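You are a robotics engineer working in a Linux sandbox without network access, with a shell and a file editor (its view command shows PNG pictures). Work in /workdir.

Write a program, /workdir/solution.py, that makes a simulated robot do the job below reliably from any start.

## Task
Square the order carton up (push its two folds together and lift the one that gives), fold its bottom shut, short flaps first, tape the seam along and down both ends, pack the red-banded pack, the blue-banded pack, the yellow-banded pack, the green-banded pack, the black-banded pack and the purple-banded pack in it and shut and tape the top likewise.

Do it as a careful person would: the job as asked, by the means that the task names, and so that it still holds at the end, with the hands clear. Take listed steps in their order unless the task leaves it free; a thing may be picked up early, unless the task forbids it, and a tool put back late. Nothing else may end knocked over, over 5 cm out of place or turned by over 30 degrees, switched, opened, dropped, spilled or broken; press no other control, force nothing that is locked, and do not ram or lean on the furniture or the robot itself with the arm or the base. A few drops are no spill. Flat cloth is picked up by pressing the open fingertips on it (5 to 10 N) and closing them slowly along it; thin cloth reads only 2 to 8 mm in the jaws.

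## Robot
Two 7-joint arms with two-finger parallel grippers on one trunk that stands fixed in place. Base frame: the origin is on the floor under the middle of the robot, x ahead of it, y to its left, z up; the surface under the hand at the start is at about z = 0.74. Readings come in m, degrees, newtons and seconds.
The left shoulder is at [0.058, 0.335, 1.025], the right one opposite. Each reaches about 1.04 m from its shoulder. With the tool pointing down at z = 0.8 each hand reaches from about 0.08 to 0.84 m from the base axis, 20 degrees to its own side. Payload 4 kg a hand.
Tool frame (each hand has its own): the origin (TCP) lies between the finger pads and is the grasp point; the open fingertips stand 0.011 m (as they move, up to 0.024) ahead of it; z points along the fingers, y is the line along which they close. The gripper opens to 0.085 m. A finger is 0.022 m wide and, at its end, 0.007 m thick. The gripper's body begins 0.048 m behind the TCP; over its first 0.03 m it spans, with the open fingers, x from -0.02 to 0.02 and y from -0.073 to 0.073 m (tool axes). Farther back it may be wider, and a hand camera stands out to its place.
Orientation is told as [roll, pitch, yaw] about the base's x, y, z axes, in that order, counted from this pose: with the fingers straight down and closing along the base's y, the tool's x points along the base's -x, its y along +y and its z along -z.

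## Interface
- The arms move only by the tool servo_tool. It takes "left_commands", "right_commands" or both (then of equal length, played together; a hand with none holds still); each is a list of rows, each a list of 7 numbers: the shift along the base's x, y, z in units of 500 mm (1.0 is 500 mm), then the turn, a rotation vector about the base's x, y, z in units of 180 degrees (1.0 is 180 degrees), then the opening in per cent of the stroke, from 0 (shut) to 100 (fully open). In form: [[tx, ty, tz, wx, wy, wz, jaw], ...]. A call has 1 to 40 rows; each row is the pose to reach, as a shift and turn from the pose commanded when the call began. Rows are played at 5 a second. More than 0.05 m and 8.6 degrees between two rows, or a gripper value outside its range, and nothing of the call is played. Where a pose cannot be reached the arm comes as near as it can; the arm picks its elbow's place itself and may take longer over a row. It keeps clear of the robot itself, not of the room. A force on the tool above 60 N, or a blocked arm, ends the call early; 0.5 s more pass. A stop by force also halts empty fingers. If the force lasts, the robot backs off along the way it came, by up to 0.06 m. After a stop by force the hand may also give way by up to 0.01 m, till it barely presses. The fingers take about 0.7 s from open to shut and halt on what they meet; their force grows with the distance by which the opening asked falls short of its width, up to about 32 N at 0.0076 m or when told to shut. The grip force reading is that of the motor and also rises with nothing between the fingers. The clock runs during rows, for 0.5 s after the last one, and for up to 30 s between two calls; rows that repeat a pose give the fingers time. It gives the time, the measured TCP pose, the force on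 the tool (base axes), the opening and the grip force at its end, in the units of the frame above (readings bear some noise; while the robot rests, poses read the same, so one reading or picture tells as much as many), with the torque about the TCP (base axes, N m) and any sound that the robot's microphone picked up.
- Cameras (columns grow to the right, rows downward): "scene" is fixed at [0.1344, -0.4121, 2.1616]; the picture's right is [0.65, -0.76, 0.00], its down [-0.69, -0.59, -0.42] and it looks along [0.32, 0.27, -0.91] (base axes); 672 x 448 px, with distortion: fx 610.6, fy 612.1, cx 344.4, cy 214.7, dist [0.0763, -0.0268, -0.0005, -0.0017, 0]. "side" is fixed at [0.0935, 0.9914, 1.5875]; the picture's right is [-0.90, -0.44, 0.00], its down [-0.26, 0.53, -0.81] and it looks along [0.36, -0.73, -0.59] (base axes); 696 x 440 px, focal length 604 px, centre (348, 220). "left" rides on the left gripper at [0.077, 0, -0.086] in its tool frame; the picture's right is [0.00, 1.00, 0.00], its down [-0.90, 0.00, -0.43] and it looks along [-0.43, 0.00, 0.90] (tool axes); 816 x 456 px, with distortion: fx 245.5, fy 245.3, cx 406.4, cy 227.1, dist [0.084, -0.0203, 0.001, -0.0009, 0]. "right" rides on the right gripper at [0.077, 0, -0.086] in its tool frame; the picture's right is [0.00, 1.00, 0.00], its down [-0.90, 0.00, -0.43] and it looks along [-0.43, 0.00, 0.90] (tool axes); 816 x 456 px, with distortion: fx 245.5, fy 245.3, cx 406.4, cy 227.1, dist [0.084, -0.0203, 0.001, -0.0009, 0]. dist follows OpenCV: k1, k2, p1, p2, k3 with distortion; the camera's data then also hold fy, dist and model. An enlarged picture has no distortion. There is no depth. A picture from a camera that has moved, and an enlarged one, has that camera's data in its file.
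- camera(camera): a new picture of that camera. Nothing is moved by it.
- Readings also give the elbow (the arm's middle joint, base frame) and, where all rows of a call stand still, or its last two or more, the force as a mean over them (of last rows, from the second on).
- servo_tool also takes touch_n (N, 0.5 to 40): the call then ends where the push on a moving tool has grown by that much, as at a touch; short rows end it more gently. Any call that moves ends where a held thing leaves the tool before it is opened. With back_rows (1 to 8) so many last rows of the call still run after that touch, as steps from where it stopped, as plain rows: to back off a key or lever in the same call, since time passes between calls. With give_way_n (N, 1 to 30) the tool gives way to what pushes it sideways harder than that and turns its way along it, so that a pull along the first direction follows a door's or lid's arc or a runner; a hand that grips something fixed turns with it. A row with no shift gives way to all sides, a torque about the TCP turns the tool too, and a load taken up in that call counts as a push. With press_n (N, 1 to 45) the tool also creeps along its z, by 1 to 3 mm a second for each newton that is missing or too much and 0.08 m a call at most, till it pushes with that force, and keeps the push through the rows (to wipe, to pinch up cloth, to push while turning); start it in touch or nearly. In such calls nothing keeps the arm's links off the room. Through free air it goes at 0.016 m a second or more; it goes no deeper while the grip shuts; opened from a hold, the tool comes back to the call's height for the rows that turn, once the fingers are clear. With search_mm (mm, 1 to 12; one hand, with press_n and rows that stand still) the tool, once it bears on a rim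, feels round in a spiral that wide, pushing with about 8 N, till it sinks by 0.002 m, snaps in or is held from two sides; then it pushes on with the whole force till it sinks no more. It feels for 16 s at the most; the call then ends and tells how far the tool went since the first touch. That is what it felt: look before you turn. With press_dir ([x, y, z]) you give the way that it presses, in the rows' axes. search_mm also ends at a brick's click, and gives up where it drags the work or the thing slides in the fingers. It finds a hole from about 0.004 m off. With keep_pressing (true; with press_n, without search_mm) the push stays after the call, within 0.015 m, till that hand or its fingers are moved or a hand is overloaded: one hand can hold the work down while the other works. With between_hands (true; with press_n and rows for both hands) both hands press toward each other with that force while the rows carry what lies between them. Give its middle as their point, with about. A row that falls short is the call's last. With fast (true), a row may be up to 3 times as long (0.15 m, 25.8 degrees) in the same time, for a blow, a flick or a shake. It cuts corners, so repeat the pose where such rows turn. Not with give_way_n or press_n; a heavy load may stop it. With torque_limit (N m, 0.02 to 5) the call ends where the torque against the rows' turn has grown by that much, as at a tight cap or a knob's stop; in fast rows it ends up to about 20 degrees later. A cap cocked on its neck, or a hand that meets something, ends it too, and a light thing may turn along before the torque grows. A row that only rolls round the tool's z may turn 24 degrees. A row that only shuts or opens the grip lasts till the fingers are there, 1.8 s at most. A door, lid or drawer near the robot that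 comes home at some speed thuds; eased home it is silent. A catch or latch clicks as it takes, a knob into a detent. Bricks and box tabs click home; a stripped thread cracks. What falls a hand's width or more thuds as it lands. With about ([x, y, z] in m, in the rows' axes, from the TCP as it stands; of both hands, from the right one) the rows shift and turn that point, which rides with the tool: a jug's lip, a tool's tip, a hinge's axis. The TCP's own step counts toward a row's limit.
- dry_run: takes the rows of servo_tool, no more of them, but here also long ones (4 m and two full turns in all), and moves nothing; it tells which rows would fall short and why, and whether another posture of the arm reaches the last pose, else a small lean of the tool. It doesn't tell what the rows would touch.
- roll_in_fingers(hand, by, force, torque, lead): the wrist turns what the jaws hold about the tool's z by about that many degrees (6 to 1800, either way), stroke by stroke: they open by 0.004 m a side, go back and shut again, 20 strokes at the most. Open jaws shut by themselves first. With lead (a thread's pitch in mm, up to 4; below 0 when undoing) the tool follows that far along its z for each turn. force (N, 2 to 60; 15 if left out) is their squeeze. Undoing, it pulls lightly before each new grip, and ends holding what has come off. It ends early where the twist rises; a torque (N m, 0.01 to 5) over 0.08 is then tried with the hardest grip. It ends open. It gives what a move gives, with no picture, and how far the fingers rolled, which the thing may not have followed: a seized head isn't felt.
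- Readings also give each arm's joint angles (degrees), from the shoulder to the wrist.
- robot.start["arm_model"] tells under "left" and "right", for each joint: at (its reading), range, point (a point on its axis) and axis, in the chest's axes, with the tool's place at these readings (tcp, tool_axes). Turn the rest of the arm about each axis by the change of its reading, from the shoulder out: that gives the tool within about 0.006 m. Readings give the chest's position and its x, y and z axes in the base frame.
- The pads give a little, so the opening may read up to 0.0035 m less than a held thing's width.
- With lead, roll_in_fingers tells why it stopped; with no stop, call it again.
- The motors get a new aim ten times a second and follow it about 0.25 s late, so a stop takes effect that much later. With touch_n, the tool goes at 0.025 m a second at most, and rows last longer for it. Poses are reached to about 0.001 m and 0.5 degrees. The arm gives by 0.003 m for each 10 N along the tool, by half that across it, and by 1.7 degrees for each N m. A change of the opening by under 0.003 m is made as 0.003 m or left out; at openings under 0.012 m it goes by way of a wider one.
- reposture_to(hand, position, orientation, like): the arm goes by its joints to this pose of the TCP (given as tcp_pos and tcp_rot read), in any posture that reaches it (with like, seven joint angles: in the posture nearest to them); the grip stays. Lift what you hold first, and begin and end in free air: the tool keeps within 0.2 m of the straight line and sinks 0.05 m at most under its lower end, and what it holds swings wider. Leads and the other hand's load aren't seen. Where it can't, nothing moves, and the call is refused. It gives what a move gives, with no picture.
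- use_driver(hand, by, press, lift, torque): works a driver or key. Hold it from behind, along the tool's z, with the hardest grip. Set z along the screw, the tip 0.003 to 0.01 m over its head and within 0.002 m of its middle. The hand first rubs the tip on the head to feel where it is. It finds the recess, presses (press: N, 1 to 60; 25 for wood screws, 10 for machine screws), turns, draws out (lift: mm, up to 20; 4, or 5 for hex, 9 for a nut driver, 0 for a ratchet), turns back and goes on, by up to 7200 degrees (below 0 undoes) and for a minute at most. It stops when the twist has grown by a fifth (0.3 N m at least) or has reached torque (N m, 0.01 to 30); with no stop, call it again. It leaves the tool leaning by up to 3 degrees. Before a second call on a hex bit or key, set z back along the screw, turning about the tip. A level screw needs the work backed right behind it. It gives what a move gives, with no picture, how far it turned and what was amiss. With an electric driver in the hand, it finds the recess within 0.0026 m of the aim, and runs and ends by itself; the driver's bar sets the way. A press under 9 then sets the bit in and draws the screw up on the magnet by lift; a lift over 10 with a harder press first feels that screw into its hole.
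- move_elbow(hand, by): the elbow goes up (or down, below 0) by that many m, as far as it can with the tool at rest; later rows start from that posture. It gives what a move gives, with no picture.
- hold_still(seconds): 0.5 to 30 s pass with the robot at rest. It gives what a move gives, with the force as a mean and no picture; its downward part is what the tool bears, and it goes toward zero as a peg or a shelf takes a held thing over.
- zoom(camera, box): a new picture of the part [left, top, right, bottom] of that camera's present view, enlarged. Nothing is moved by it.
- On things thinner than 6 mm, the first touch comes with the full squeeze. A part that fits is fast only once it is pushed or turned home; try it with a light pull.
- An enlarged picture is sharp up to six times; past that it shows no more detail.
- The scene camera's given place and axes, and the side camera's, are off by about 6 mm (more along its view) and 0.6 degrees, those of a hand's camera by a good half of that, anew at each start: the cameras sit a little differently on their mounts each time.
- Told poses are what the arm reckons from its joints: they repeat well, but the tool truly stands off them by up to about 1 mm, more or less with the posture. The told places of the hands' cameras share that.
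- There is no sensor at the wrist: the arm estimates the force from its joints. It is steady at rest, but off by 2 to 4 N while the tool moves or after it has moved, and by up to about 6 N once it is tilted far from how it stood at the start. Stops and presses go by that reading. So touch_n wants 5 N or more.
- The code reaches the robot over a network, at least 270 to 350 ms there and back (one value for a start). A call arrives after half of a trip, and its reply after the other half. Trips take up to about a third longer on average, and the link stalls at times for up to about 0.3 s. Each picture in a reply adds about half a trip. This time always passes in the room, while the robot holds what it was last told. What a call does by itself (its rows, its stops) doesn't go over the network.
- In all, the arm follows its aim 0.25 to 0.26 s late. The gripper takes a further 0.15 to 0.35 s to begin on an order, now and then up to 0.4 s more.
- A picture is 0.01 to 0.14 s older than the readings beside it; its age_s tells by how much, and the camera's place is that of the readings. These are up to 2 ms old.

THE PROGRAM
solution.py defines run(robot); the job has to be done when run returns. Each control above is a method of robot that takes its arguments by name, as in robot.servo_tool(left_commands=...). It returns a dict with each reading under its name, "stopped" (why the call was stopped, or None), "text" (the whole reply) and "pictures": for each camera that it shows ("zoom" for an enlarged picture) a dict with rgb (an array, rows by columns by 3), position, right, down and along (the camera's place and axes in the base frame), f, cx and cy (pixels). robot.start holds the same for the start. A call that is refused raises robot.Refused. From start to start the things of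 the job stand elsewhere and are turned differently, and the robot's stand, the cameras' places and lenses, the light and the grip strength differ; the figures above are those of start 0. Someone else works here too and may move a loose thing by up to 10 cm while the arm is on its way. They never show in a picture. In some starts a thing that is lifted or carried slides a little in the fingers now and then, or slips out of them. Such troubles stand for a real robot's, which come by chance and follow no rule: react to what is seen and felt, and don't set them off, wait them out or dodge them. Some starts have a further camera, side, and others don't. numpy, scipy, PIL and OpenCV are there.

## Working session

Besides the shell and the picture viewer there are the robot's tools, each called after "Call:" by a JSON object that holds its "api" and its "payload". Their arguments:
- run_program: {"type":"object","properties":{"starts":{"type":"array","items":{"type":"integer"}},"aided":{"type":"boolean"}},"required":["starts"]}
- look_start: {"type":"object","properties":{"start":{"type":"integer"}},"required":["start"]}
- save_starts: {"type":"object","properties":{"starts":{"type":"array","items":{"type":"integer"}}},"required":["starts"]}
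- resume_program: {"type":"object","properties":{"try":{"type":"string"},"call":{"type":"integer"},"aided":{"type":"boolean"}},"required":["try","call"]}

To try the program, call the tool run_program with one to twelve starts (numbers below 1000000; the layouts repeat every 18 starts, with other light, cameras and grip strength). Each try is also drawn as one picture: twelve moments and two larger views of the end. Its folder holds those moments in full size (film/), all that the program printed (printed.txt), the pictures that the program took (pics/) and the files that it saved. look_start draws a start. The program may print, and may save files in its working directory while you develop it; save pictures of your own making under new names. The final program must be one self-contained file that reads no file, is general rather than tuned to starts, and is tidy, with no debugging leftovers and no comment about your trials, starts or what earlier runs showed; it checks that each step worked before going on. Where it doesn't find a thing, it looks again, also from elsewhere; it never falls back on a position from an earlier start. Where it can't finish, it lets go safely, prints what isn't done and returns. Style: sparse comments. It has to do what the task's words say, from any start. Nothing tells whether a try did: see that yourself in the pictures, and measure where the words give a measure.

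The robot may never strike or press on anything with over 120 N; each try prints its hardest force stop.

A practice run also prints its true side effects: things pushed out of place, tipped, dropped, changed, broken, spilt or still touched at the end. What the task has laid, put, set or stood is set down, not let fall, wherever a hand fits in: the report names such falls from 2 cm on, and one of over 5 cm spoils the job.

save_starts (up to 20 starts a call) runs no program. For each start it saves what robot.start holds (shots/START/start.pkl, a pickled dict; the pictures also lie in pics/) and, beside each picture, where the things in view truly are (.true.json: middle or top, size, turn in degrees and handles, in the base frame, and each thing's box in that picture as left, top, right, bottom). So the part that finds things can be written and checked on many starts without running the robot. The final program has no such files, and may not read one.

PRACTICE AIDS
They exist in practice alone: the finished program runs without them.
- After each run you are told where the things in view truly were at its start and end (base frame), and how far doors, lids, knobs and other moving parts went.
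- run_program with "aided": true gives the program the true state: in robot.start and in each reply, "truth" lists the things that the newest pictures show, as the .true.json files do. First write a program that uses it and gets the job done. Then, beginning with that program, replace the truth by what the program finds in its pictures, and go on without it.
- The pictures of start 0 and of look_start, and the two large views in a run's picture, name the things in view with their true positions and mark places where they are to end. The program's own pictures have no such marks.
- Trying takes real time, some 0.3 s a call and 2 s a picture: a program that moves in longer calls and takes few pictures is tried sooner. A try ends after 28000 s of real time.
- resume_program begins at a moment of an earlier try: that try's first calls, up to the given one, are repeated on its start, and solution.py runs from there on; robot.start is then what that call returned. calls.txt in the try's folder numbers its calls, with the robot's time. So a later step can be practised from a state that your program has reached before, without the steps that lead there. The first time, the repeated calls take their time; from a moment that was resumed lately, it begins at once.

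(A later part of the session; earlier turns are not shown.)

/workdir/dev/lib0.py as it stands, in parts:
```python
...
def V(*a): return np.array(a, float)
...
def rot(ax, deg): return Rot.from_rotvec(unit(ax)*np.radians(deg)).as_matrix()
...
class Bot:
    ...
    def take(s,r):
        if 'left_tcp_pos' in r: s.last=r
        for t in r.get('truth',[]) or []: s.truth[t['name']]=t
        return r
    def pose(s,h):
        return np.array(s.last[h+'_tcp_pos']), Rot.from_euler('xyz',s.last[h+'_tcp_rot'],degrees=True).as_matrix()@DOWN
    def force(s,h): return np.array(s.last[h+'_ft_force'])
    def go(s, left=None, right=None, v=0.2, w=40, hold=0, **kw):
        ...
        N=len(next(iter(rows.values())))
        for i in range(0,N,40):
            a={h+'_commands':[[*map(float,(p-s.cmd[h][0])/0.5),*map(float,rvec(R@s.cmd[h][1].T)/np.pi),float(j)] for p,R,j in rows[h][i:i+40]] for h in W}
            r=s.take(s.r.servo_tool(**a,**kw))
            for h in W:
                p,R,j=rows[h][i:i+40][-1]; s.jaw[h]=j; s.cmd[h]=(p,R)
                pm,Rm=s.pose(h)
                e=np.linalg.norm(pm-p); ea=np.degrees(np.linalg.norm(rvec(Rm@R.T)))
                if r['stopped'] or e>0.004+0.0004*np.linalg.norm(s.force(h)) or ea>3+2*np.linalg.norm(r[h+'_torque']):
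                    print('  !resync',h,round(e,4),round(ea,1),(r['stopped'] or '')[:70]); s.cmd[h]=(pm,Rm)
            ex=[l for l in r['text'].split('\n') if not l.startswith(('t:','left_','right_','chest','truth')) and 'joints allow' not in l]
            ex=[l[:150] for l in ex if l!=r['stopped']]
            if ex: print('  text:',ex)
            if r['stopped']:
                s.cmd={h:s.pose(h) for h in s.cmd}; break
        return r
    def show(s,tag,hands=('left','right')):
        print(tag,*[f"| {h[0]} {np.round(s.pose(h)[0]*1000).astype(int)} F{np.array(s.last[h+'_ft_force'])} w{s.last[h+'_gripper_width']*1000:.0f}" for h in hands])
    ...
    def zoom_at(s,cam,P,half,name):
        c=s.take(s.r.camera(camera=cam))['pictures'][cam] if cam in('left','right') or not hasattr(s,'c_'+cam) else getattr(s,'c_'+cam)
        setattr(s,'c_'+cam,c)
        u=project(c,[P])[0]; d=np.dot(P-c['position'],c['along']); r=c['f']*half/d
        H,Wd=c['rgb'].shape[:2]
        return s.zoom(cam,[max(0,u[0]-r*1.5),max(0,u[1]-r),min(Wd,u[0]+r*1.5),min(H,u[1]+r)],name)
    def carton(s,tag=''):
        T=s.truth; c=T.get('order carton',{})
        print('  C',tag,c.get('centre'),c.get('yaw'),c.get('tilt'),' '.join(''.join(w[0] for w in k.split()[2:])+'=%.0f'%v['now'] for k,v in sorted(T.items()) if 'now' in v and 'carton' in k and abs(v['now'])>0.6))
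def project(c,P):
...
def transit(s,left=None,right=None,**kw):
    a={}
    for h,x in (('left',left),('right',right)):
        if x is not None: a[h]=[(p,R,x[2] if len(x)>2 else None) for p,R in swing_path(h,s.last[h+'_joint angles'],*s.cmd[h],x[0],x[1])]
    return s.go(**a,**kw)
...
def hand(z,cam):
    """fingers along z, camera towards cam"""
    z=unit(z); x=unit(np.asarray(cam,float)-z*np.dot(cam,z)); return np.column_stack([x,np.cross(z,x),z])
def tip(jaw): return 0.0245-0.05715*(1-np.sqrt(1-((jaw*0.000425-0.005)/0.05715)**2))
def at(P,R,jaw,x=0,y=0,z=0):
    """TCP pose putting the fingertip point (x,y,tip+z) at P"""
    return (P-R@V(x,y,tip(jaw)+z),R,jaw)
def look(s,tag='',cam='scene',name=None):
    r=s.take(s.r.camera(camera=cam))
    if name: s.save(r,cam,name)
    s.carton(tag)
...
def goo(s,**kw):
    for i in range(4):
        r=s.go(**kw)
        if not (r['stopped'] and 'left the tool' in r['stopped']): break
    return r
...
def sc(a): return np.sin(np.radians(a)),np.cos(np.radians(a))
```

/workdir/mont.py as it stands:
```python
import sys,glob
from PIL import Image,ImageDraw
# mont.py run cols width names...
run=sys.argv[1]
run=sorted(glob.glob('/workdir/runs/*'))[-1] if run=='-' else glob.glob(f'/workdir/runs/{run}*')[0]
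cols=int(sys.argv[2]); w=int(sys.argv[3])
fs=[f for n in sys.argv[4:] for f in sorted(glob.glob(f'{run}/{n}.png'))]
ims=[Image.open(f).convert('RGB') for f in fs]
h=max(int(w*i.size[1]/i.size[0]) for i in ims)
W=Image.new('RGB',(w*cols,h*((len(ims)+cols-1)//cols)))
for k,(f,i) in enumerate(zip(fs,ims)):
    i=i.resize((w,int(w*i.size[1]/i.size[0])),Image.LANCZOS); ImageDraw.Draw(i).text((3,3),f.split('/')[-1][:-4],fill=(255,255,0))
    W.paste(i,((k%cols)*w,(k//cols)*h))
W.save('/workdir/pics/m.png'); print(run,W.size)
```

View /workdir/pics/m.png

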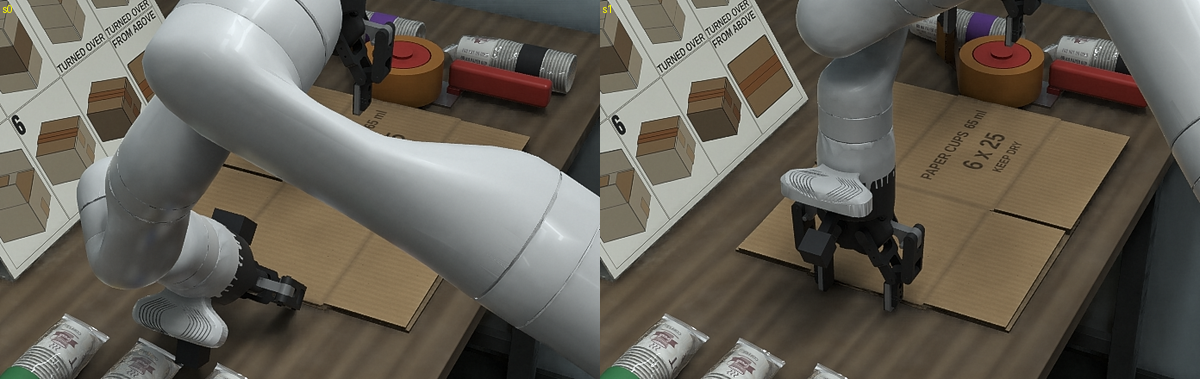

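```bash
cd /workdir; python3 - <<'E'
s=open('dev/lib0.py').read()
s=s.replace("if r['stopped'] or e>0.004+0.0004*np.linalg.norm(s.force(h)) or ea>3+2*np.linalg.norm(r[h+'_torque']):","if r['stopped'] or (h+' hand out of reach') in r['text']:")
s=s.replace("'chest','truth'))","'chest','truth','stops so'))")
open('dev/lib0.py','w').write(s)
E
./mk <<'E'
def run(robot):
    b=Bot(robot)
    def RL(t): s,c=sc(t); return hand(V(0,-s,-c),Y)
    def RR(t): s,c=sc(t); return hand(V(0,s,-c),-Y)
    def L(y,z,t=0): return at(V(0.595,y,z),RL(t),80,-0.011)
    def R(y,z,t=0): return at(V(0.595,y,z),RR(t),80,-0.011)
    b.go(left=L(0.14,0.745),right=R(-0.275,0.82))
    b.go(right=R(-0.276,0.745))
    for z in (0.742,0.741,0.740,0.739,0.738,0.737):
        b.go(left=L(0.14,z),right=R(-0.276,z)); print(z,[(round(b.pose(h)[0][2]-tip(80),4),b.force(h)[2]) for h in b.cmd])
    b.go(left=L(0.135,0.7438,8),right=R(-0.274,0.75,12))
    b.go(left=L(0.126,0.7438,8),right=R(-0.266,0.75,12),v=0.02); b.show('sq'); b.look()
    b.zoom_at('side',V(0.56,0.13,0.75),0.03,'s0')
    b.zoom_at('right',V(0.565,-0.27,0.75),0.02,'s1')
    for i in range(1,7):
        b.goo(left=L(0.126-0.001*i,0.7438,8),right=R(-0.266+0.001*i,0.75+0.008*i,12),v=0.03); b.show(i); b.look()
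E
```

```text
(no output)
```

Call:
{"api": "resume_program", "payload": {"try": "004_start0", "call": 3, "aided": true}}

```text
start 0: the program ran to its end; ended at 38 s after 27 calls; force stops 0; side effects: order carton back is still touched; order carton left is still touched; picture: runs/009_start0/film.png
truly, at the start (base frame, m): order carton middle [0.595, 0.02, 0.742], turned -90.0 degrees; red-banded pack middle [0.457, 0.276, 0.765], turned 0.0 degrees; order carton inside top [0.533, 0.02, 0.833], turned -90.0 degrees; blue-banded pack middle [0.542, 0.276, 0.765], turned 0.0 degrees; yellow-banded pack middle [0.627, 0.276, 0.765], turned 0.0 degrees; green-banded pack middle [0.712, 0.276, 0.765], turned 0.0 degrees; black-banded pack middle [0.515, -0.51, 0.765], turned 90.0 degrees; purple-banded pack middle [0.725, -0.51, 0.765], turned 90.0 degrees; order carton back bottom flap middle [0.481, -0.16, 0.752], turned to 0.0 degrees (shut 90.0, open 0.0); order carton back wall middle [0.595, -0.16, 0.752], turned to 178.0 degrees (shut 90.0, open 0.0); red tape gun middle [0.594, -0.374, 0.769], turned 0.0 degrees; order carton left bottom flap middle [0.485, 0.04, 0.749], turned to 0.0 degrees (shut 90.0, open 0.0); order carton left wall middle [0.595, 0.04, 0.749], turned to 2.0 degrees (shut 90.0, open 0.0); order carton front bottom flap middle [0.481, 0.02, 0.742], turned to 0.0 degrees (shut 90.0, open 0.0); order carton back top flap middle [0.709, -0.16, 0.752], turned to 0.0 degrees (shut 90.0, open 0.0); order carton left top flap middle [0.705, 0.04, 0.749], turned to 0.0 degrees (shut 90.0, open 0.0)
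truly, at the end (base frame, m): order carton middle [0.596, 0.019, 0.755], turned -90.0 degrees; red-banded pack middle [0.457, 0.276, 0.765], turned 0.0 degrees; order carton inside top [0.534, 0.03, 0.846], turned -90.0 degrees; blue-banded pack middle [0.542, 0.276, 0.765], turned 0.0 degrees; yellow-banded pack middle [0.627, 0.276, 0.765], turned 0.0 degrees; green-banded pack middle [0.712, 0.276, 0.765], turned 0.0 degrees; black-banded pack middle [0.515, -0.51, 0.765], turned 90.0 degrees; purple-banded pack middle [0.725, -0.51, 0.765], turned 90.0 degrees; order carton left wall middle [0.596, 0.04, 0.759], turned to 2.1 degrees (shut 90.0, open 0.0); red tape gun middle [0.594, -0.374, 0.769], turned 0.0 degrees; order carton right wall middle [0.596, -0.179, 0.781], turned to 2.0 degrees (shut 90.0, open 0.0); order carton back wall middle [0.596, -0.158, 0.786], turned to 178.0 degrees (shut 90.0, open 0.0); order carton left top flap middle [0.706, 0.04, 0.759], turned to 0.0 degrees (shut 90.0, open 0.0); order carton left bottom flap middle [0.486, 0.04, 0.759], turned to 0.0 degrees (shut 90.0, open 0.0); order carton right top flap middle [0.706, -0.179, 0.781], turned to -0.0 degrees (shut 90.0, open 0.0); order carton right bottom flap middle [0.486, -0.179, 0.781], turned to -0.0 degrees (shut 90.0, open 0.0)
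truly, parts that move: order carton back bottom flap turns from 90 (shut) to 0 (open) degrees: 0 at the start, 0 to 0 on the way, 0 at the end; order carton back wall turns from 90 (shut) to 0 (open) degrees: 178 at the start, 178 to 178 on the way, 178 at the end; order carton left bottom flap turns from 90 (shut) to 0 (open) degrees: 0 at the start, 0 to 0 on the way, 0 at the end; order carton left wall turns from 90 (shut) to 0 (open) degrees: 2 at the start, 2 to 2.1 on the way, 2.1 at the end; order carton front bottom flap turns from 90 (shut) to 0 (open) degrees: 0 at the start, 0 to 0 on the way, 0 at the end; order carton back top flap turns from 90 (shut) to 0 (open) degrees: 0 at the start, 0 to 0 on the way, 0 at the end; order carton left top flap turns from 90 (shut) to 0 (open) degrees: 0 at the start, 0 to 0 on the way, 0 at the end; order carton front top flap turns from 90 (shut) to 0 (open) degrees: 0 at the start, 0 to 0 on the way, -0 at the end
0.742 [(np.float64(0.7422), np.float64(-1.6)), (np.float64(0.7418), np.float64(-0.1))]
0.741 [(np.float64(0.7416), np.float64(-1.3)), (np.float64(0.7411), np.float64(0.9))]
0.74 [(np.float64(0.7402), np.float64(-1.5)), (np.float64(0.74), np.float64(1.3))]
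0.739 [(np.float64(0.7401), np.float64(0.3)), (np.float64(0.74), np.float64(2.4))]
0.738 [(np.float64(0.7399), np.float64(2.4)), (np.float64(0.7399), np.float64(4.8))]
0.737 [(np.float64(0.7399), np.float64(4.1)), (np.float64(0.7398), np.float64(7.1))]
sq | l [596 142 759] F[ 1.6  2.6 -0.3] w68 | r [ 596 -283  764] F[-1.3 -3.   0.8] w68
  C  [0.596, 0.02, 0.742] -90.0 0 bw=178 lw=2
1 | l [596 142 759] F[0.9 3.7 0.1] w68 | r [ 595 -283  771] F[-0.2 -5.4 -1. ] w68
  C  [0.595, 0.02, 0.744] -90.0 1 bw=178 lw=2 rw=2
2 | l [596 142 759] F[ 1.6  4.5 -0.1] w68 | r [ 595 -282  780] F[-0.7 -4.6 -0.9] w68
  C  [0.595, 0.02, 0.746] -90.0 2 bw=178 lw=2 rw=2
3 | l [596 142 759] F[0.5 5.6 0.4] w68 | r [ 596 -282  788] F[ 0.4 -5.6 -2.4] w68
  C  [0.596, 0.019, 0.748] -90.0 3 bw=178 lw=2 rw=2
4 | l [596 142 759] F[1.7 6.3 0.2] w68 | r [ 596 -282  795] F[-0.3 -5.5 -2.3] w68
  C  [0.596, 0.019, 0.75] -90.0 4 bw=178 lw=2 rw=2
5 | l [596 142 759] F[0.7 7.2 0.8] w68 | r [ 596 -281  804] F[-0.4 -6.9 -1.5] w68
  C  [0.596, 0.02, 0.753] -90.0 6 bw=178 lw=2 rw=2
6 | l [596 141 759] F[0.8 8.4 0.8] w68 | r [ 596 -280  812] F[-0.1 -7.9 -0.8] w68
  C  [0.596, 0.019, 0.755] -90.0 7 bw=178 lw=2 rw=2
```

```bash
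cd /workdir; python3 mont.py - 2 600 's?'
```

```text
/workdir/runs/009_start0 (1200, 379)
```

View /workdir/pics/m.png

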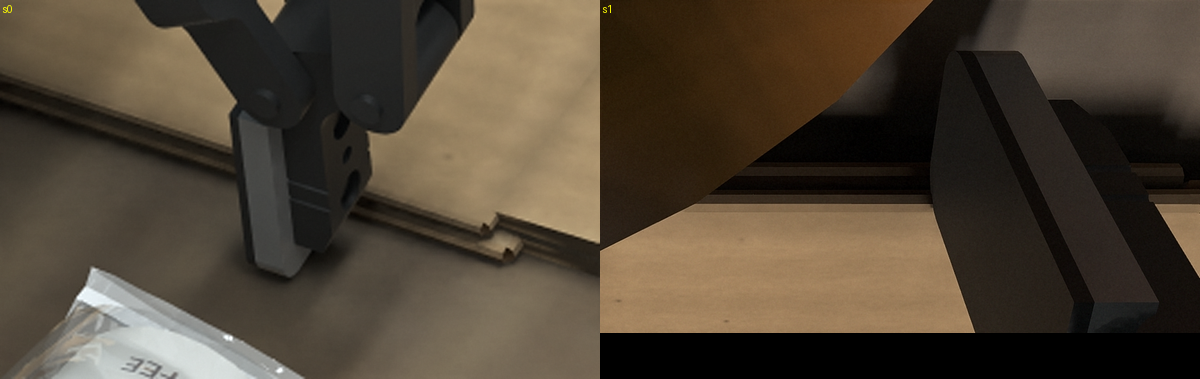

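```bash
cd /workdir; tail -3 runs/009*/calls.txt; sed -i "s/'=%.0f'%v/'=%.1f'%v/" dev/lib0.py
./mk <<'E'
def run(robot):
    b=Bot(robot)
    def RL(t): s,c=sc(t); return hand(V(0,-s,-c),Y)
    def RR(t): s,c=sc(t); return hand(V(0,s,-c),-Y)
    def L(y,z,t=0): return at(V(0.595,y,z),RL(t),80,-0.011)
    def R(y,z,t=0): return at(V(0.595,y,z),RR(t),80,-0.011)
    b.cmd={'left':L(0.12,0.7438,8)[:2],'right':R(-0.26,0.798,12)[:2]}
    for i in range(1,7):
        b.goo(left=L(0.12-0.002*i,0.7438,8+i*0.5),right=R(-0.26+0.002*i,0.798,12),v=0.01); b.show(i); b.look()
E
```

```text
28 35.8 s camera
29 37.3 s servo_tool
30 37.7 s camera
```

Call:
{"api": "resume_program", "payload": {"try": "009_start0", "call": 29, "aided": true}}

```text
start 0: the program ran to its end; ended at 48 s after 12 calls; force stops 0; side effects: order carton back is still touched; order carton left is still touched; picture: runs/010_start0/film.png
truly, at the start (base frame, m): order carton middle [0.595, 0.02, 0.742], turned -90.0 degrees; red-banded pack middle [0.457, 0.276, 0.765], turned 0.0 degrees; order carton inside top [0.533, 0.02, 0.833], turned -90.0 degrees; blue-banded pack middle [0.542, 0.276, 0.765], turned 0.0 degrees; yellow-banded pack middle [0.627, 0.276, 0.765], turned 0.0 degrees; green-banded pack middle [0.712, 0.276, 0.765], turned 0.0 degrees; black-banded pack middle [0.515, -0.51, 0.765], turned 90.0 degrees; purple-banded pack middle [0.725, -0.51, 0.765], turned 90.0 degrees; order carton back bottom flap middle [0.481, -0.16, 0.752], turned to 0.0 degrees (shut 90.0, open 0.0); order carton back wall middle [0.595, -0.16, 0.752], turned to 178.0 degrees (shut 90.0, open 0.0); red tape gun middle [0.594, -0.374, 0.769], turned 0.0 degrees; order carton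 left bottom flap middle [0.485, 0.04, 0.749], turned to 0.0 degrees (shut 90.0, open 0.0); order carton left wall middle [0.595, 0.04, 0.749], turned to 2.0 degrees (shut 90.0, open 0.0); order carton front bottom flap middle [0.481, 0.02, 0.742], turned to 0.0 degrees (shut 90.0, open 0.0); order carton back top flap middle [0.709, -0.16, 0.752], turned to 0.0 degrees (shut 90.0, open 0.0); order carton left top flap middle [0.705, 0.04, 0.749], turned to 0.0 degrees (shut 90.0, open 0.0)
truly, at the end (base frame, m): order carton middle [0.597, 0.016, 0.742], turned -90.0 degrees; red-banded pack middle [0.457, 0.276, 0.765], turned 0.0 degrees; order carton inside top [0.534, 0.016, 0.833], turned -90.0 degrees; blue-banded pack middle [0.542, 0.276, 0.765], turned 0.0 degrees; yellow-banded pack middle [0.627, 0.276, 0.765], turned 0.0 degrees; green-banded pack middle [0.712, 0.276, 0.765], turned 0.0 degrees; black-banded pack middle [0.515, -0.51, 0.765], turned 90.0 degrees; purple-banded pack middle [0.725, -0.51, 0.765], turned 90.0 degrees; order carton left wall middle [0.597, 0.041, 0.774], turned to 18.2 degrees (shut 90.0, open 0.0); red tape gun middle [0.594, -0.374, 0.769], turned 0.0 degrees; order carton right wall middle [0.597, -0.181, 0.77], turned to 18.2 degrees (shut 90.0, open 0.0); order carton back wall middle [0.597, -0.155, 0.802], turned to 161.8 degrees (shut 90.0, open 0.0); order carton left top flap middle [0.707, 0.041, 0.774], turned to 0.0 degrees (shut 90.0, open 0.0); order carton left bottom flap middle [0.487, 0.041, 0.774], turned to 0.0 degrees (shut 90.0, open 0.0); order carton right top flap middle [0.706, -0.181, 0.77], turned to -0.0 degrees (shut 90.0, open 0.0); order carton right bottom flap middle [0.487, -0.18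, 0.77], turned to -0.0 degrees (shut 90.0, open 0.0)
truly, parts that move: order carton back bottom flap turns from 90 (shut) to 0 (open) degrees: 0 at the start, 0 to 0 on the way, 0 at the end; order carton back wall turns from 90 (shut) to 0 (open) degrees: 178 at the start, 161.8 to 178 on the way, 161.8 at the end; order carton left bottom flap turns from 90 (shut) to 0 (open) degrees: 0 at the start, 0 to 0 on the way, 0 at the end; order carton left wall turns from 90 (shut) to 0 (open) degrees: 2 at the start, 2 to 18.2 on the way, 18.2 at the end; order carton front bottom flap turns from 90 (shut) to 0 (open) degrees: 0 at the start, 0 to 0 on the way, -0 at the end; order carton back top flap turns from 90 (shut) to 0 (open) degrees: 0 at the start, 0 to 0 on the way, 0 at the end; order carton left top flap turns from 90 (shut) to 0 (open) degrees: 0 at the start, 0 to 0 on the way, 0 at the end; order carton front top flap turns from 90 (shut) to 0 (open) degrees: 0 at the start, 0 to 0 on the way, 0 at the end
1 | l [597 141 759] F[ 0.8 11.8  1. ] w68 | r [ 596 -281  812] F[  0.2 -10.4   0.4] w68
  C  [0.596, 0.019, 0.755] -90.0 7 bw=177.9 lw=2.1
2 | l [597 141 759] F[ 0.8 14.1  1.1] w68 | r [ 596 -281  812] F[ -0.1 -13.8   0.9] w68
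  C  [0.596, 0.019, 0.755] -90.0 7 bw=177.9 lw=2.1
3 | l [597 141 759] F[ 0.3 17.6  2.3] w69 | r [ 596 -280  813] F[ -0.3 -13.5   1. ] w68
  C  [0.596, 0.016, 0.742] -90.0 0 bw=162.4 lw=17.6
4 | l [597 139 758] F[ 1.  16.3  1.6] w69 | r [ 596 -278  813] F[ -2.  -13.2   2.2] w68
  C  [0.596, 0.016, 0.742] -90.0 0 bw=162.4 lw=17.7
5 | l [597 139 758] F[-0.8 19.1  2.7] w69 | r [ 596 -278  813] F[ -2.6 -16.2   3. ] w69
  C  [0.596, 0.016, 0.742] -90.0 0 bw=162.2 lw=17.9
6 | l [597 139 758] F[-1.  20.1  2.7] w69 | r [ 597 -278  814] F[ -2.7 -18.4   3.6] w69
  C  [0.597, 0.016, 0.742] -90.0 0 bw=161.8 lw=18.2
```

```bash
cd /workdir; tail -8 runs/010*/calls.txt|head -3
./mk <<'E'
def run(robot):
    b=Bot(robot)
    def RL(t): s,c=sc(t); return hand(V(0,-s,-c),Y)
    def RR(t): s,c=sc(t); return hand(V(0,s,-c),-Y)
    def L(y,z,t=0): return at(V(0.595,y,z),RL(t),80,-0.011)
    def R(y,z,t=0): return at(V(0.595,y,z),RR(t),80,-0.011)
    b.cmd={'left':L(0.114,0.7438,9.5)[:2],'right':R(-0.254,0.798,12)[:2]}
    def arc(a,yl,r=0.176):
        s,c=sc(a); return R(yl-0.22-r*c,0.7436+r*s,min(12,45-a/2))
    for a,yl in ((28,0.122),(40,0.11),(55,0.09),(70,0.07),(80,0.07),(90,0.07)):
        b.goo(left=L(yl,0.745,max(10,a-75)),right=arc(a,yl),v=0.06); b.show(a); b.look()
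    b.zoom_at('side',V(0.595,-0.05,0.82),0.2,'s0')
    b.go(left=[L(0.13,0.76,15),L(0.3,0.95,0)])
    for a in (100,110,120,110,100,90):
        b.goo(right=arc(a,yl),v=0.06); b.show(a,['right']); b.look()
    b.goo(right=arc(90,yl,0.22),v=0.06); b.look()
    b.take(robot.hold_still(seconds=10)); b.look()
    b.zoom_at('side',V(0.595,-0.05,0.82),0.2,'s1')
E
```

```text
34 41.8 s servo_tool
35 42.1 s camera
36 43.5 s servo_tool
```

Call:
{"api": "resume_program", "payload": {"try": "010_start0", "call": 34, "aided": true}}

```text
start 0: the program ran to its end; ended at 85 s after 32 calls; force stops 0; side effects: none; picture: runs/011_start0/film.png
truly, at the start (base frame, m): order carton middle [0.595, 0.02, 0.742], turned -90.0 degrees; red-banded pack middle [0.457, 0.276, 0.765], turned 0.0 degrees; order carton inside top [0.533, 0.02, 0.833], turned -90.0 degrees; blue-banded pack middle [0.542, 0.276, 0.765], turned 0.0 degrees; yellow-banded pack middle [0.627, 0.276, 0.765], turned 0.0 degrees; green-banded pack middle [0.712, 0.276, 0.765], turned 0.0 degrees; black-banded pack middle [0.515, -0.51, 0.765], turned 90.0 degrees; purple-banded pack middle [0.725, -0.51, 0.765], turned 90.0 degrees; order carton back bottom flap middle [0.481, -0.16, 0.752], turned to 0.0 degrees (shut 90.0, open 0.0); order carton back wall middle [0.595, -0.16, 0.752], turned to 178.0 degrees (shut 90.0, open 0.0); red tape gun middle [0.594, -0.374, 0.769], turned 0.0 degrees; order carton left bottom flap middle [0.485, 0.04, 0.749], turned to 0.0 degrees (shut 90.0, open 0.0); order carton left wall middle [0.595, 0.04, 0.749], turned to 2.0 degrees (shut 90.0, open 0.0); order carton front bottom flap middle [0.481, 0.02, 0.742], turned to 0.0 degrees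 (shut 90.0, open 0.0); order carton back top flap middle [0.709, -0.16, 0.752], turned to 0.0 degrees (shut 90.0, open 0.0); order carton left top flap middle [0.705, 0.04, 0.749], turned to 0.0 degrees (shut 90.0, open 0.0)
truly, at the end (base frame, m): order carton middle [0.595, -0.047, 0.742], turned -90.0 degrees; red-banded pack middle [0.457, 0.276, 0.765], turned 0.0 degrees; blue-banded pack middle [0.542, 0.276, 0.765], turned 0.0 degrees; yellow-banded pack middle [0.627, 0.276, 0.765], turned 0.0 degrees; green-banded pack middle [0.712, 0.276, 0.765], turned 0.0 degrees; black-banded pack middle [0.515, -0.51, 0.765], turned 90.0 degrees; purple-banded pack middle [0.725, -0.51, 0.765], turned 90.0 degrees; order carton back wall middle [0.595, -0.13, 0.905], turned to 117.7 degrees (shut 90.0, open 0.0); order carton back top flap middle [0.709, -0.131, 0.905], turned to 0.0 degrees (shut 90.0, open 0.0); order carton back bottom flap middle [0.481, -0.13, 0.905], turned to 0.0 degrees (shut 90.0, open 0.0); order carton right wall middle [0.595, -0.2, 0.823], turned to 62.3 degrees (shut 90.0, open 0.0); order carton right top flap middle [0.704, -0.201, 0.822], turned to -0.0 degrees (shut 90.0, open 0.0); order carton right bottom flap middle [0.485, -0.2, 0.822], turned to -0.0 degrees (shut 90.0, open 0.0); order carton left wall middle [0.595, 0.023, 0.824], turned to 62.3 degrees (shut 90.0, open 0.0); order carton left top flap middle [0.705, 0.023, 0.824], turned to 0.0 degrees (shut 90.0, open 0.0); order carton left bottom flap middle [0.485, 0.024, 0.824], turned to 0.0 degrees (shut 90.0, open 0.0)
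truly, parts that move: order carton back bottom flap turns from 90 (shut) to 0 (open) degrees: 0 at the start, 0 to 0 on the way, 0 at the end; order carton back wall turns from 90 (shut) to 0 (open) degrees: 178 at the start, 57.8 to 178 on the way, 117.7 at the end; order carton left bottom flap turns from 90 (shut) to 0 (open) degrees: 0 at the start, 0 to 0 on the way, 0 at the end; order carton left wall turns from 90 (shut) to 0 (open) degrees: 2 at the start, 2 to 122.2 on the way, 62.3 at the end; order carton front bottom flap turns from 90 (shut) to 0 (open) degrees: 0 at the start, 0 to 0.1 on the way, 0.1 at the end; order carton back top flap turns from 90 (shut) to 0 (open) degrees: 0 at the start, 0 to 0 on the way, 0 at the end; order carton left top flap turns from 90 (shut) to 0 (open) degrees: 0 at the start, 0 to 0 on the way, 0 at the end; order carton right wall turns from 90 (shut) to 0 (open) degrees: 2 at the start, 2 to 122.2 on the way, 62.3 at the end
28 | l [596 140 758] F[ 2.6  4.7 -2.2] w68 | r [ 596 -272  841] F[-1.8 -3.6 -0.6] w68
  C  [0.596, 0.017, 0.748] -90.0 3 bw=160.9 lw=19.1 rw=19.1
40 | l [596 129 758] F[ 2.9  5.9 -1.4] w68 | r [ 596 -264  872] F[-0.2 -5.5 -0.2] w68
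  C  [0.596, 0.005, 0.746] -90.0 2 bw=145.9 lw=34.1 rw=34.1
55 | l [595 107 758] F[ 2.6  2.8 -3.2] w68 | r [ 596 -248  903] F[ 0.3 -3.1  0. ] w68
  C  [0.595, -0.018, 0.742] -90.0 0 bw=126.4 lw=53.6 rw=53.6
70 | l [596  87 758] F[ 2.2  3.  -1.7] w68 | r [ 595 -226  926] F[-0.7 -3.   1.4] w68
  C  [0.595, -0.039, 0.742] -90.0 0 bw=111.0 lw=69.0 rw=69.0
80 | l [596  88 759] F[ 1.9  5.6 -2.1] w68 | r [ 596 -197  935] F[-0.7 -7.8  3.2] w68
  C  [0.596, -0.039, 0.742] -90.0 0 bw=101.8 lw=78.2 rw=78.2
90 | l [597  90 759] F[2.6 5.5 1.6] w68 | r [ 596 -165  940] F[-1.7 -6.5  3.5] w69
  C  [0.597, -0.058, 0.743] -90.0 0 bw=85.5 lw=94.5 rw=94.5
100 | r [ 595 -129  936] F[-0.5 -0.3  3.5] w68
  C  [0.595, -0.051, 0.742] -90.0 0 bw=76.8 lw=103.2 rw=103.2
110 | r [595 -97 928] F[-1.6  0.9  1.9] w68
  C  [0.595, -0.049, 0.742] -90.0 0 bw=67.7 lw=112.3 rw=112.3
120 | r [595 -68 916] F[-1.9 -0.2  2.4] w68
  C  [0.595, -0.048, 0.742] -90.0 0 bw=57.8 lw=122.2 rw=122.2
110 | r [595 -97 929] F[-1.4 -0.1  3.3] w68
  C  [0.595, -0.048, 0.742] -90.0 0 bw=67.9 lw=112.1 rw=112.1
100 | r [ 595 -130  937] F[-1.8  1.6  5.5] w69
  C  [0.595, -0.048, 0.742] -90.0 0 bw=78.0 lw=102.0 rw=102.0
90 | r [ 595 -162  940] F[-1.6 -0.6  6.7] w69
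  C  [0.595, -0.048, 0.742] -90.0 0 bw=87.7 lw=92.3 rw=92.3
  C  [0.595, -0.047, 0.742] -90.0 0 bw=117.7 lw=62.3 rw=62.3
  C  [0.595, -0.047, 0.742] -90.0 0 bw=117.7 lw=62.3 rw=62.3
```

```bash
cd /workdir; tail -13 runs/011*/calls.txt|head -4
./mk <<'E'
def run(robot):
    b=Bot(robot)
    def RR(t): s,c=sc(t); return hand(V(0,s,-c),-Y)
    def R(y,z,t=0): return at(V(0.595,y,z),RR(t),80,-0.011)
    def arc(a,yl=0.07,r=0.176):
        s,c=sc(a); return R(yl-0.22-r*c,0.7436+r*s,max(-15,45-a/2))
    b.cmd['right']=arc(120)[:2]; b.look()
    for a in (130,140,130,120,110,100,90):
        b.goo(right=arc(a,r=0.177),v=0.06); b.show(a,['right']); b.look()
    b.goo(right=arc(90,r=0.22),v=0.06); b.look()
    b.zoom_at('side',V(0.595,-0.05,0.82),0.2,'s1')
E
```

```text
54 64.3 s servo_tool
55 64.6 s camera
56 66.3 s servo_tool
57 66.6 s camera
```

Call:
{"api": "resume_program", "payload": {"try": "011_start0", "call": 54, "aided": true}}

```text
start 0: the program ran to its end; ended at 84 s after 20 calls; force stops 0; side effects: none; picture: runs/012_start0/film.png
truly, at the start (base frame, m): order carton middle [0.595, 0.02, 0.742], turned -90.0 degrees; red-banded pack middle [0.457, 0.276, 0.765], turned 0.0 degrees; order carton inside top [0.533, 0.02, 0.833], turned -90.0 degrees; blue-banded pack middle [0.542, 0.276, 0.765], turned 0.0 degrees; yellow-banded pack middle [0.627, 0.276, 0.765], turned 0.0 degrees; green-banded pack middle [0.712, 0.276, 0.765], turned 0.0 degrees; black-banded pack middle [0.515, -0.51, 0.765], turned 90.0 degrees; purple-banded pack middle [0.725, -0.51, 0.765], turned 90.0 degrees; order carton back bottom flap middle [0.481, -0.16, 0.752], turned to 0.0 degrees (shut 90.0, open 0.0); order carton back wall middle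 [0.595, -0.16, 0.752], turned to 178.0 degrees (shut 90.0, open 0.0); red tape gun middle [0.594, -0.374, 0.769], turned 0.0 degrees; order carton left bottom flap middle [0.485, 0.04, 0.749], turned to 0.0 degrees (shut 90.0, open 0.0); order carton left wall middle [0.595, 0.04, 0.749], turned to 2.0 degrees (shut 90.0, open 0.0); order carton front bottom flap middle [0.481, 0.02, 0.742], turned to 0.0 degrees (shut 90.0, open 0.0); order carton back top flap middle [0.709, -0.16, 0.752], turned to 0.0 degrees (shut 90.0, open 0.0); order carton left top flap middle [0.705, 0.04, 0.749], turned to 0.0 degrees (shut 90.0, open 0.0)
truly, at the end (base frame, m): order carton middle [0.594, -0.046, 0.742], turned -90.0 degrees; red-banded pack middle [0.457, 0.276, 0.765], turned 0.0 degrees; blue-banded pack middle [0.542, 0.276, 0.765], turned 0.0 degrees; yellow-banded pack middle [0.627, 0.276, 0.765], turned 0.0 degrees; green-banded pack middle [0.712, 0.276, 0.765], turned 0.0 degrees; black-banded pack middle [0.515, -0.51, 0.765], turned 90.0 degrees; purple-banded pack middle [0.725, -0.51, 0.765], turned 90.0 degrees; order carton back wall middle [0.594, -0.058, 0.925], turned to 93.7 degrees (shut 90.0, open 0.0); order carton right wall middle [0.594, -0.164, 0.833], turned to 86.3 degrees (shut 90.0, open 0.0); order carton back bottom flap middle [0.481, -0.058, 0.925], turned to 0.0 degrees (shut 90.0, open 0.0); order carton back top flap middle [0.708, -0.058, 0.925], turned to 0.0 degrees (shut 90.0, open 0.0); order carton right bottom flap middle [0.485, -0.164, 0.833], turned to -0.0 degrees (shut 90.0, open 0.0); order carton right top flap middle [0.704, -0.164, 0.833], turned to -0.0 degrees (shut 90.0, open 0.0); order carton left wall middle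 [0.594, 0.06, 0.834], turned to 86.3 degrees (shut 90.0, open 0.0); order carton left bottom flap middle [0.485, 0.06, 0.834], turned to 0.0 degrees (shut 90.0, open 0.0); order carton left top flap middle [0.704, 0.06, 0.834], turned to 0.0 degrees (shut 90.0, open 0.0)
truly, parts that move: order carton back bottom flap turns from 90 (shut) to 0 (open) degrees: 0 at the start, 0 to 0 on the way, 0 at the end; order carton back wall turns from 90 (shut) to 0 (open) degrees: 178 at the start, 45 to 178 on the way, 93.7 at the end; order carton left bottom flap turns from 90 (shut) to 0 (open) degrees: 0 at the start, 0 to 0 on the way, 0 at the end; order carton left wall turns from 90 (shut) to 0 (open) degrees: 2 at the start, 2 to 135 on the way, 86.3 at the end; order carton front bottom flap turns from 90 (shut) to 0 (open) degrees: 0 at the start, 0 to 0 on the way, 0 at the end; order carton back top flap turns from 90 (shut) to 0 (open) degrees: 0 at the start, 0 to 0 on the way, 0 at the end; order carton left top flap turns from 90 (shut) to 0 (open) degrees: 0 at the start, 0 to 0 on the way, 0 at the end; order carton right wall turns from 90 (shut) to 0 (open) degrees: 6.7 at the start, 6.7 to 135 on the way, 86.3 at the end
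  C  [0.595, -0.048, 0.742] -90.0 0 bw=57.8 lw=122.2 rw=122.2
130 | r [595 -41 898] F[-1.1 -1.6  2.7] w68
  C  [0.595, -0.045, 0.742] -90.0 0 bw=48.4 lw=131.6 rw=131.6
140 | r [598 -24 890] F[-2.7 -8.4 19. ] w70
  C  [0.598, -0.035, 0.742] -90.0 0 bw=45.0 lw=135.0 rw=135.0
  !resync right 0.0012 0.3 stopped in row 3 (right hand): the held thing left the tool; the comma
130 | r [595 -42 898] F[-1.   0.7  1.4] w68
  C  [0.594, -0.046, 0.742] -90.0 0 bw=48.4 lw=131.6 rw=131.6
120 | r [595 -68 916] F[-3.2  2.2  1.9] w68
  C  [0.594, -0.046, 0.742] -90.0 0 bw=58.3 lw=121.7 rw=121.7
110 | r [595 -98 930] F[0.3 1.6 2.3] w68
  C  [0.594, -0.047, 0.742] -90.0 0 bw=68.2 lw=111.8 rw=111.8
100 | r [ 595 -130  937] F[-0.4  2.5  5.3] w68
  C  [0.594, -0.047, 0.742] -90.0 0 bw=78.1 lw=101.9 rw=101.9
90 | r [ 595 -162  940] F[-0.6  1.3  4.4] w68
  C  [0.594, -0.047, 0.742] -90.0 0 bw=88.0 lw=92.0 rw=92.0
  C  [0.594, -0.046, 0.742] -90.0 0 bw=93.7 lw=86.3 rw=86.3
```

```bash
cd /workdir; python3 mont.py - 1 600 's?'; tail -4 runs/012*/calls.txt
```

```text
/workdir/runs/012_start0 (600, 379)
71 82.1 s servo_tool
72 82.5 s camera
73 83.1 s camera
74 83.6 s zoom
```

View /workdir/pics/m.png

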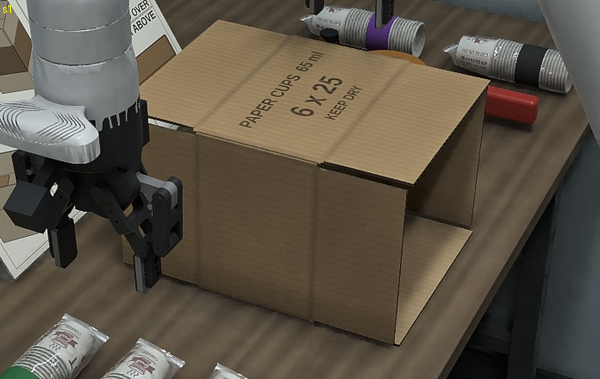

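```bash
cd /workdir; ./mk <<'E'
def run(robot):
    b=Bot(robot)
    b.go(right=at(V(0.66-0.04,-0.158,0.925),hand(V(0,0.5,-1),-Y),80,0.011),v=0.05); b.show('hold'); b.look()
    H=V(0.527,0.01,0.923)
    def P(a,r=0.06,off=0.004):
        s,c=sc(a); t=min(a*0.7,85); s2,c2=sc(t)
        return at(H+r*V(-c,0,-s)+off*V(-s,0,c),hand(V(s2,-0.3,-c2),V(c2,0,s2)),0)
    b.transit(left=P(0,off=0.05))
    cur=0
    for top in (30,60,90,110,130,150):
        b.goo(left=[P(a) for a in np.linspace(cur,top,6)],v=0.1); b.show(top,['left']); b.look()
        cur=max(-10,top-80)
        b.goo(left=[P(a) for a in np.linspace(top,cur,6)],v=0.1); b.look()
    b.take(robot.hold_still(seconds=20)); b.look()
    b.zoom_at('side',V(0.595,-0.05,0.82),0.2,'s1')
E
```

```text
(no output)
```

Call:
{"api": "resume_program", "payload": {"try": "012_start0", "call": 71, "aided": true}}

```text
start 0: the program ran to its end; ended at 155 s after 31 calls; force stops 0; side effects: none; picture: runs/013_start0/film.png
truly, at the start (base frame, m): order carton middle [0.595, 0.02, 0.742], turned -90.0 degrees; red-banded pack middle [0.457, 0.276, 0.765], turned 0.0 degrees; order carton inside top [0.533, 0.02, 0.833], turned -90.0 degrees; blue-banded pack middle [0.542, 0.276, 0.765], turned 0.0 degrees; yellow-banded pack middle [0.627, 0.276, 0.765], turned 0.0 degrees; green-banded pack middle [0.712, 0.276, 0.765], turned 0.0 degrees; black-banded pack middle [0.515, -0.51, 0.765], turned 90.0 degrees; purple-banded pack middle [0.725, -0.51, 0.765], turned 90.0 degrees; order carton back bottom flap middle [0.481, -0.16, 0.752], turned to 0.0 degrees (shut 90.0, open 0.0); order carton back wall middle [0.595, -0.16, 0.752], turned to 178.0 degrees (shut 90.0, open 0.0); red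 tape gun middle [0.594, -0.374, 0.769], turned 0.0 degrees; order carton left bottom flap middle [0.485, 0.04, 0.749], turned to 0.0 degrees (shut 90.0, open 0.0); order carton left wall middle [0.595, 0.04, 0.749], turned to 2.0 degrees (shut 90.0, open 0.0); order carton front bottom flap middle [0.481, 0.02, 0.742], turned to 0.0 degrees (shut 90.0, open 0.0); order carton back top flap middle [0.709, -0.16, 0.752], turned to 0.0 degrees (shut 90.0, open 0.0); order carton left top flap middle [0.705, 0.04, 0.749], turned to 0.0 degrees (shut 90.0, open 0.0)
truly, at the end (base frame, m): order carton middle [0.681, -0.019, 0.742], turned -96.0 degrees; red-banded pack middle [0.457, 0.276, 0.765], turned 0.0 degrees; blue-banded pack middle [0.542, 0.276, 0.765], turned 0.0 degrees; yellow-banded pack middle [0.627, 0.276, 0.765], turned 0.0 degrees; green-banded pack middle [0.712, 0.276, 0.765], turned 0.0 degrees; black-banded pack middle [0.515, -0.51, 0.765], turned 90.0 degrees; purple-banded pack middle [0.725, -0.51, 0.765], turned 90.0 degrees; order carton back wall middle [0.674, -0.084, 0.913], turned to 111.6 degrees (shut 90.0, open 0.0); order carton back bottom flap middle [0.562, -0.072, 0.902], turned to 13.5 degrees (shut 90.0, open 0.0); order carton left bottom flap middle [0.58, 0.071, 0.828], turned to 0.9 degrees (shut 90.0, open 0.0); order carton right wall middle [0.665, -0.163, 0.827], turned to 68.4 degrees (shut 90.0, open 0.0); order carton right bottom flap middle [0.556, -0.154, 0.825], turned to -3.7 degrees (shut 90.0, open 0.0); order carton front bottom flap middle [0.568, -0.007, 0.743], turned to 1.0 degrees (shut 90.0, open 0.0); order carton back top flap middle [0.787, -0.096, 0.913], turned to 0.0 degrees (shut 90.0, open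 0.0); order carton right top flap middle [0.775, -0.174, 0.827], turned to 0.0 degrees (shut 90.0, open 0.0); order carton left wall middle [0.689, 0.06, 0.828], turned to 68.4 degrees (shut 90.0, open 0.0)
truly, parts that move: order carton back bottom flap turns from 90 (shut) to 0 (open) degrees: 0 at the start, 0 to 36.3 on the way, 13.5 at the end; order carton back wall turns from 90 (shut) to 0 (open) degrees: 178 at the start, 45 to 178 on the way, 111.6 at the end; order carton left bottom flap turns from 90 (shut) to 0 (open) degrees: 0 at the start, -0.4 to 1.6 on the way, 0.9 at the end; order carton left wall turns from 90 (shut) to 0 (open) degrees: 2 at the start, 2 to 135 on the way, 68.4 at the end; order carton front bottom flap turns from 90 (shut) to 0 (open) degrees: 0 at the start, 0 to 3.2 on the way, 1 at the end; order carton back top flap turns from 90 (shut) to 0 (open) degrees: 0 at the start, 0 to 0 on the way, 0 at the end; order carton left top flap turns from 90 (shut) to 0 (open) degrees: 0 at the start, 0 to 0 on the way, 0 at the end; order carton right wall turns from 90 (shut) to 0 (open) degrees: 122.1 at the start, 62.7 to 135 on the way, 68.4 at the end
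hold | l [596 310 966] F[ 2.  -1.9 -0.6] w68 | r [ 621 -155  946] F[-0.9  1.5  3.1] w68
  C  [0.595, -0.046, 0.742] -90.0 0 bw=94.0 lw=86.0 rw=86.0
30 | l [464  17 923] F[ 0.8 -1.8  4.9] w0
  C  [0.595, -0.046, 0.742] -90.0 0 bbf=25.6 bw=94.7 lw=85.3 rw=85.3
  C  [0.596, -0.046, 0.742] -90.0 0 bbf=10.2 bw=94.5 lw=85.5 rw=85.5
60 | l [473   9 911] F[-9.9 -6.1 36.6] w0
  C  [0.611, -0.039, 0.745] -91.0 3 bbf=31.9 bw=99.7 fbf=3.2 lbf=1.6 lw=80.4 rbf=-3.3 rw=80.4
  C  [0.609, -0.04, 0.742] -92.0 0 bbf=14.9 bw=98.8 fbf=1.3 lw=81.2 rbf=-1.5 rw=81.2
90 | l [501  16 878] F[ 0.4 -2.9  4.1] w0
  C  [0.655, -0.009, 0.745] -99.0 2 bbf=36.3 bw=117.3 fbf=1.1 lbf=0.9 lw=62.7 rbf=-15.8 rw=62.7
  C  [0.67, -0.016, 0.742] -97.0 0 bbf=16.7 bw=114.1 fbf=1.0 lbf=0.9 lw=65.9 rbf=-4.7 rw=65.9
110 | l [520  17 872] F[ 4.4 -2.7 -1.6] w0
  C  [0.67, -0.016, 0.742] -97.0 0 bbf=15.7 bw=113.9 fbf=1.0 lbf=0.9 lw=66.1 rbf=-4.3 rw=66.1
  C  [0.67, -0.016, 0.742] -97.0 0 bbf=15.7 bw=113.9 fbf=1.0 lbf=0.9 lw=66.1 rbf=-4.3 rw=66.1
130 | l [538  18 876] F[ 4.2 -0.6 -0.6] w0
  C  [0.675, -0.017, 0.743] -97.0 1 bbf=15.5 bw=113.2 fbf=1.0 lbf=0.9 lw=66.8 rbf=-4.0 rw=66.8
  C  [0.675, -0.017, 0.742] -97.0 0 bbf=14.4 bw=113.1 fbf=1.0 lbf=0.9 lw=66.8 rbf=-3.7 rw=66.9
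150 | l [552  18 892] F[ 2.5 -1.4 -1.4] w0
  C  [0.681, -0.018, 0.748] -97.0 4 bbf=15.5 bw=112.0 fbf=1.0 lbf=0.9 lw=68.0 rbf=-3.7 rw=68.0
  C  [0.681, -0.019, 0.742] -96.0 0 bbf=13.5 bw=111.6 fbf=1.0 lbf=0.9 lw=68.4 rbf=-3.7 rw=68.4
  C  [0.681, -0.019, 0.742] -96.0 0 bbf=13.5 bw=111.6 fbf=1.0 lbf=0.9 lw=68.4 rbf=-3.7 rw=68.4
```

```bash
cd /workdir; ./mk <<'E'
def run(robot):
    b=Bot(robot)
    s,c=sc(20); R0=hand(V(c,0,-s),Z)
    G={'left':V(0.462,0.059,0.84),'right':V(0.462,-0.164,0.84)}
    b.go(left=(V(0.5,0.25,1.05),),right=(V(0.5,-0.25,1.05),))
    b.transit(**{h:(G[h]-0.1*R0[:,2]+0.1*Z,R0,50) for h in G}); print(b.last['text'])
    b.go(**{h:[(G[h]-0.07*R0[:,2],R0,50),(G[h],)] for h in G})
    b.go(**{h:(None,None,0) for h in G}); b.show('grip'); b.look()
    C0=V(0.594,-0.052,0.832)
    W={h:[] for h in G}
    for a in np.arange(0,91,7.5):
        s,c=sc(a); C=V(0.594-0.03*a/90,-0.052,0.74+0.092*c+0.16*s+0.012); Q=rot(Y,a)
        for h in G: W[h].append((C+Q@(G[h]-C0),Q@R0,0))
    b.go(**W,v=0.1,w=25); b.show('turned'); b.look(); print(b.last['text'])
    b.zoom_at('side',V(0.595,-0.05,0.9),0.25,'s0')
    b.go(**{h:(b.cmd[h][0]-0.012*Z,) for h in G},v=0.03); b.show('set'); b.look()
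    b.go(**{h:(None,None,50) for h in G}); b.look()
    b.go(**{h:(b.cmd[h][0]+0.07*Z,) for h in G}); b.look()
    b.zoom_at('side',V(0.595,-0.05,0.9),0.25,'s1')
    for t in b.truth.values():
        if 'carton' in t['name']: print(t)
E
```

```text
(no output)
```

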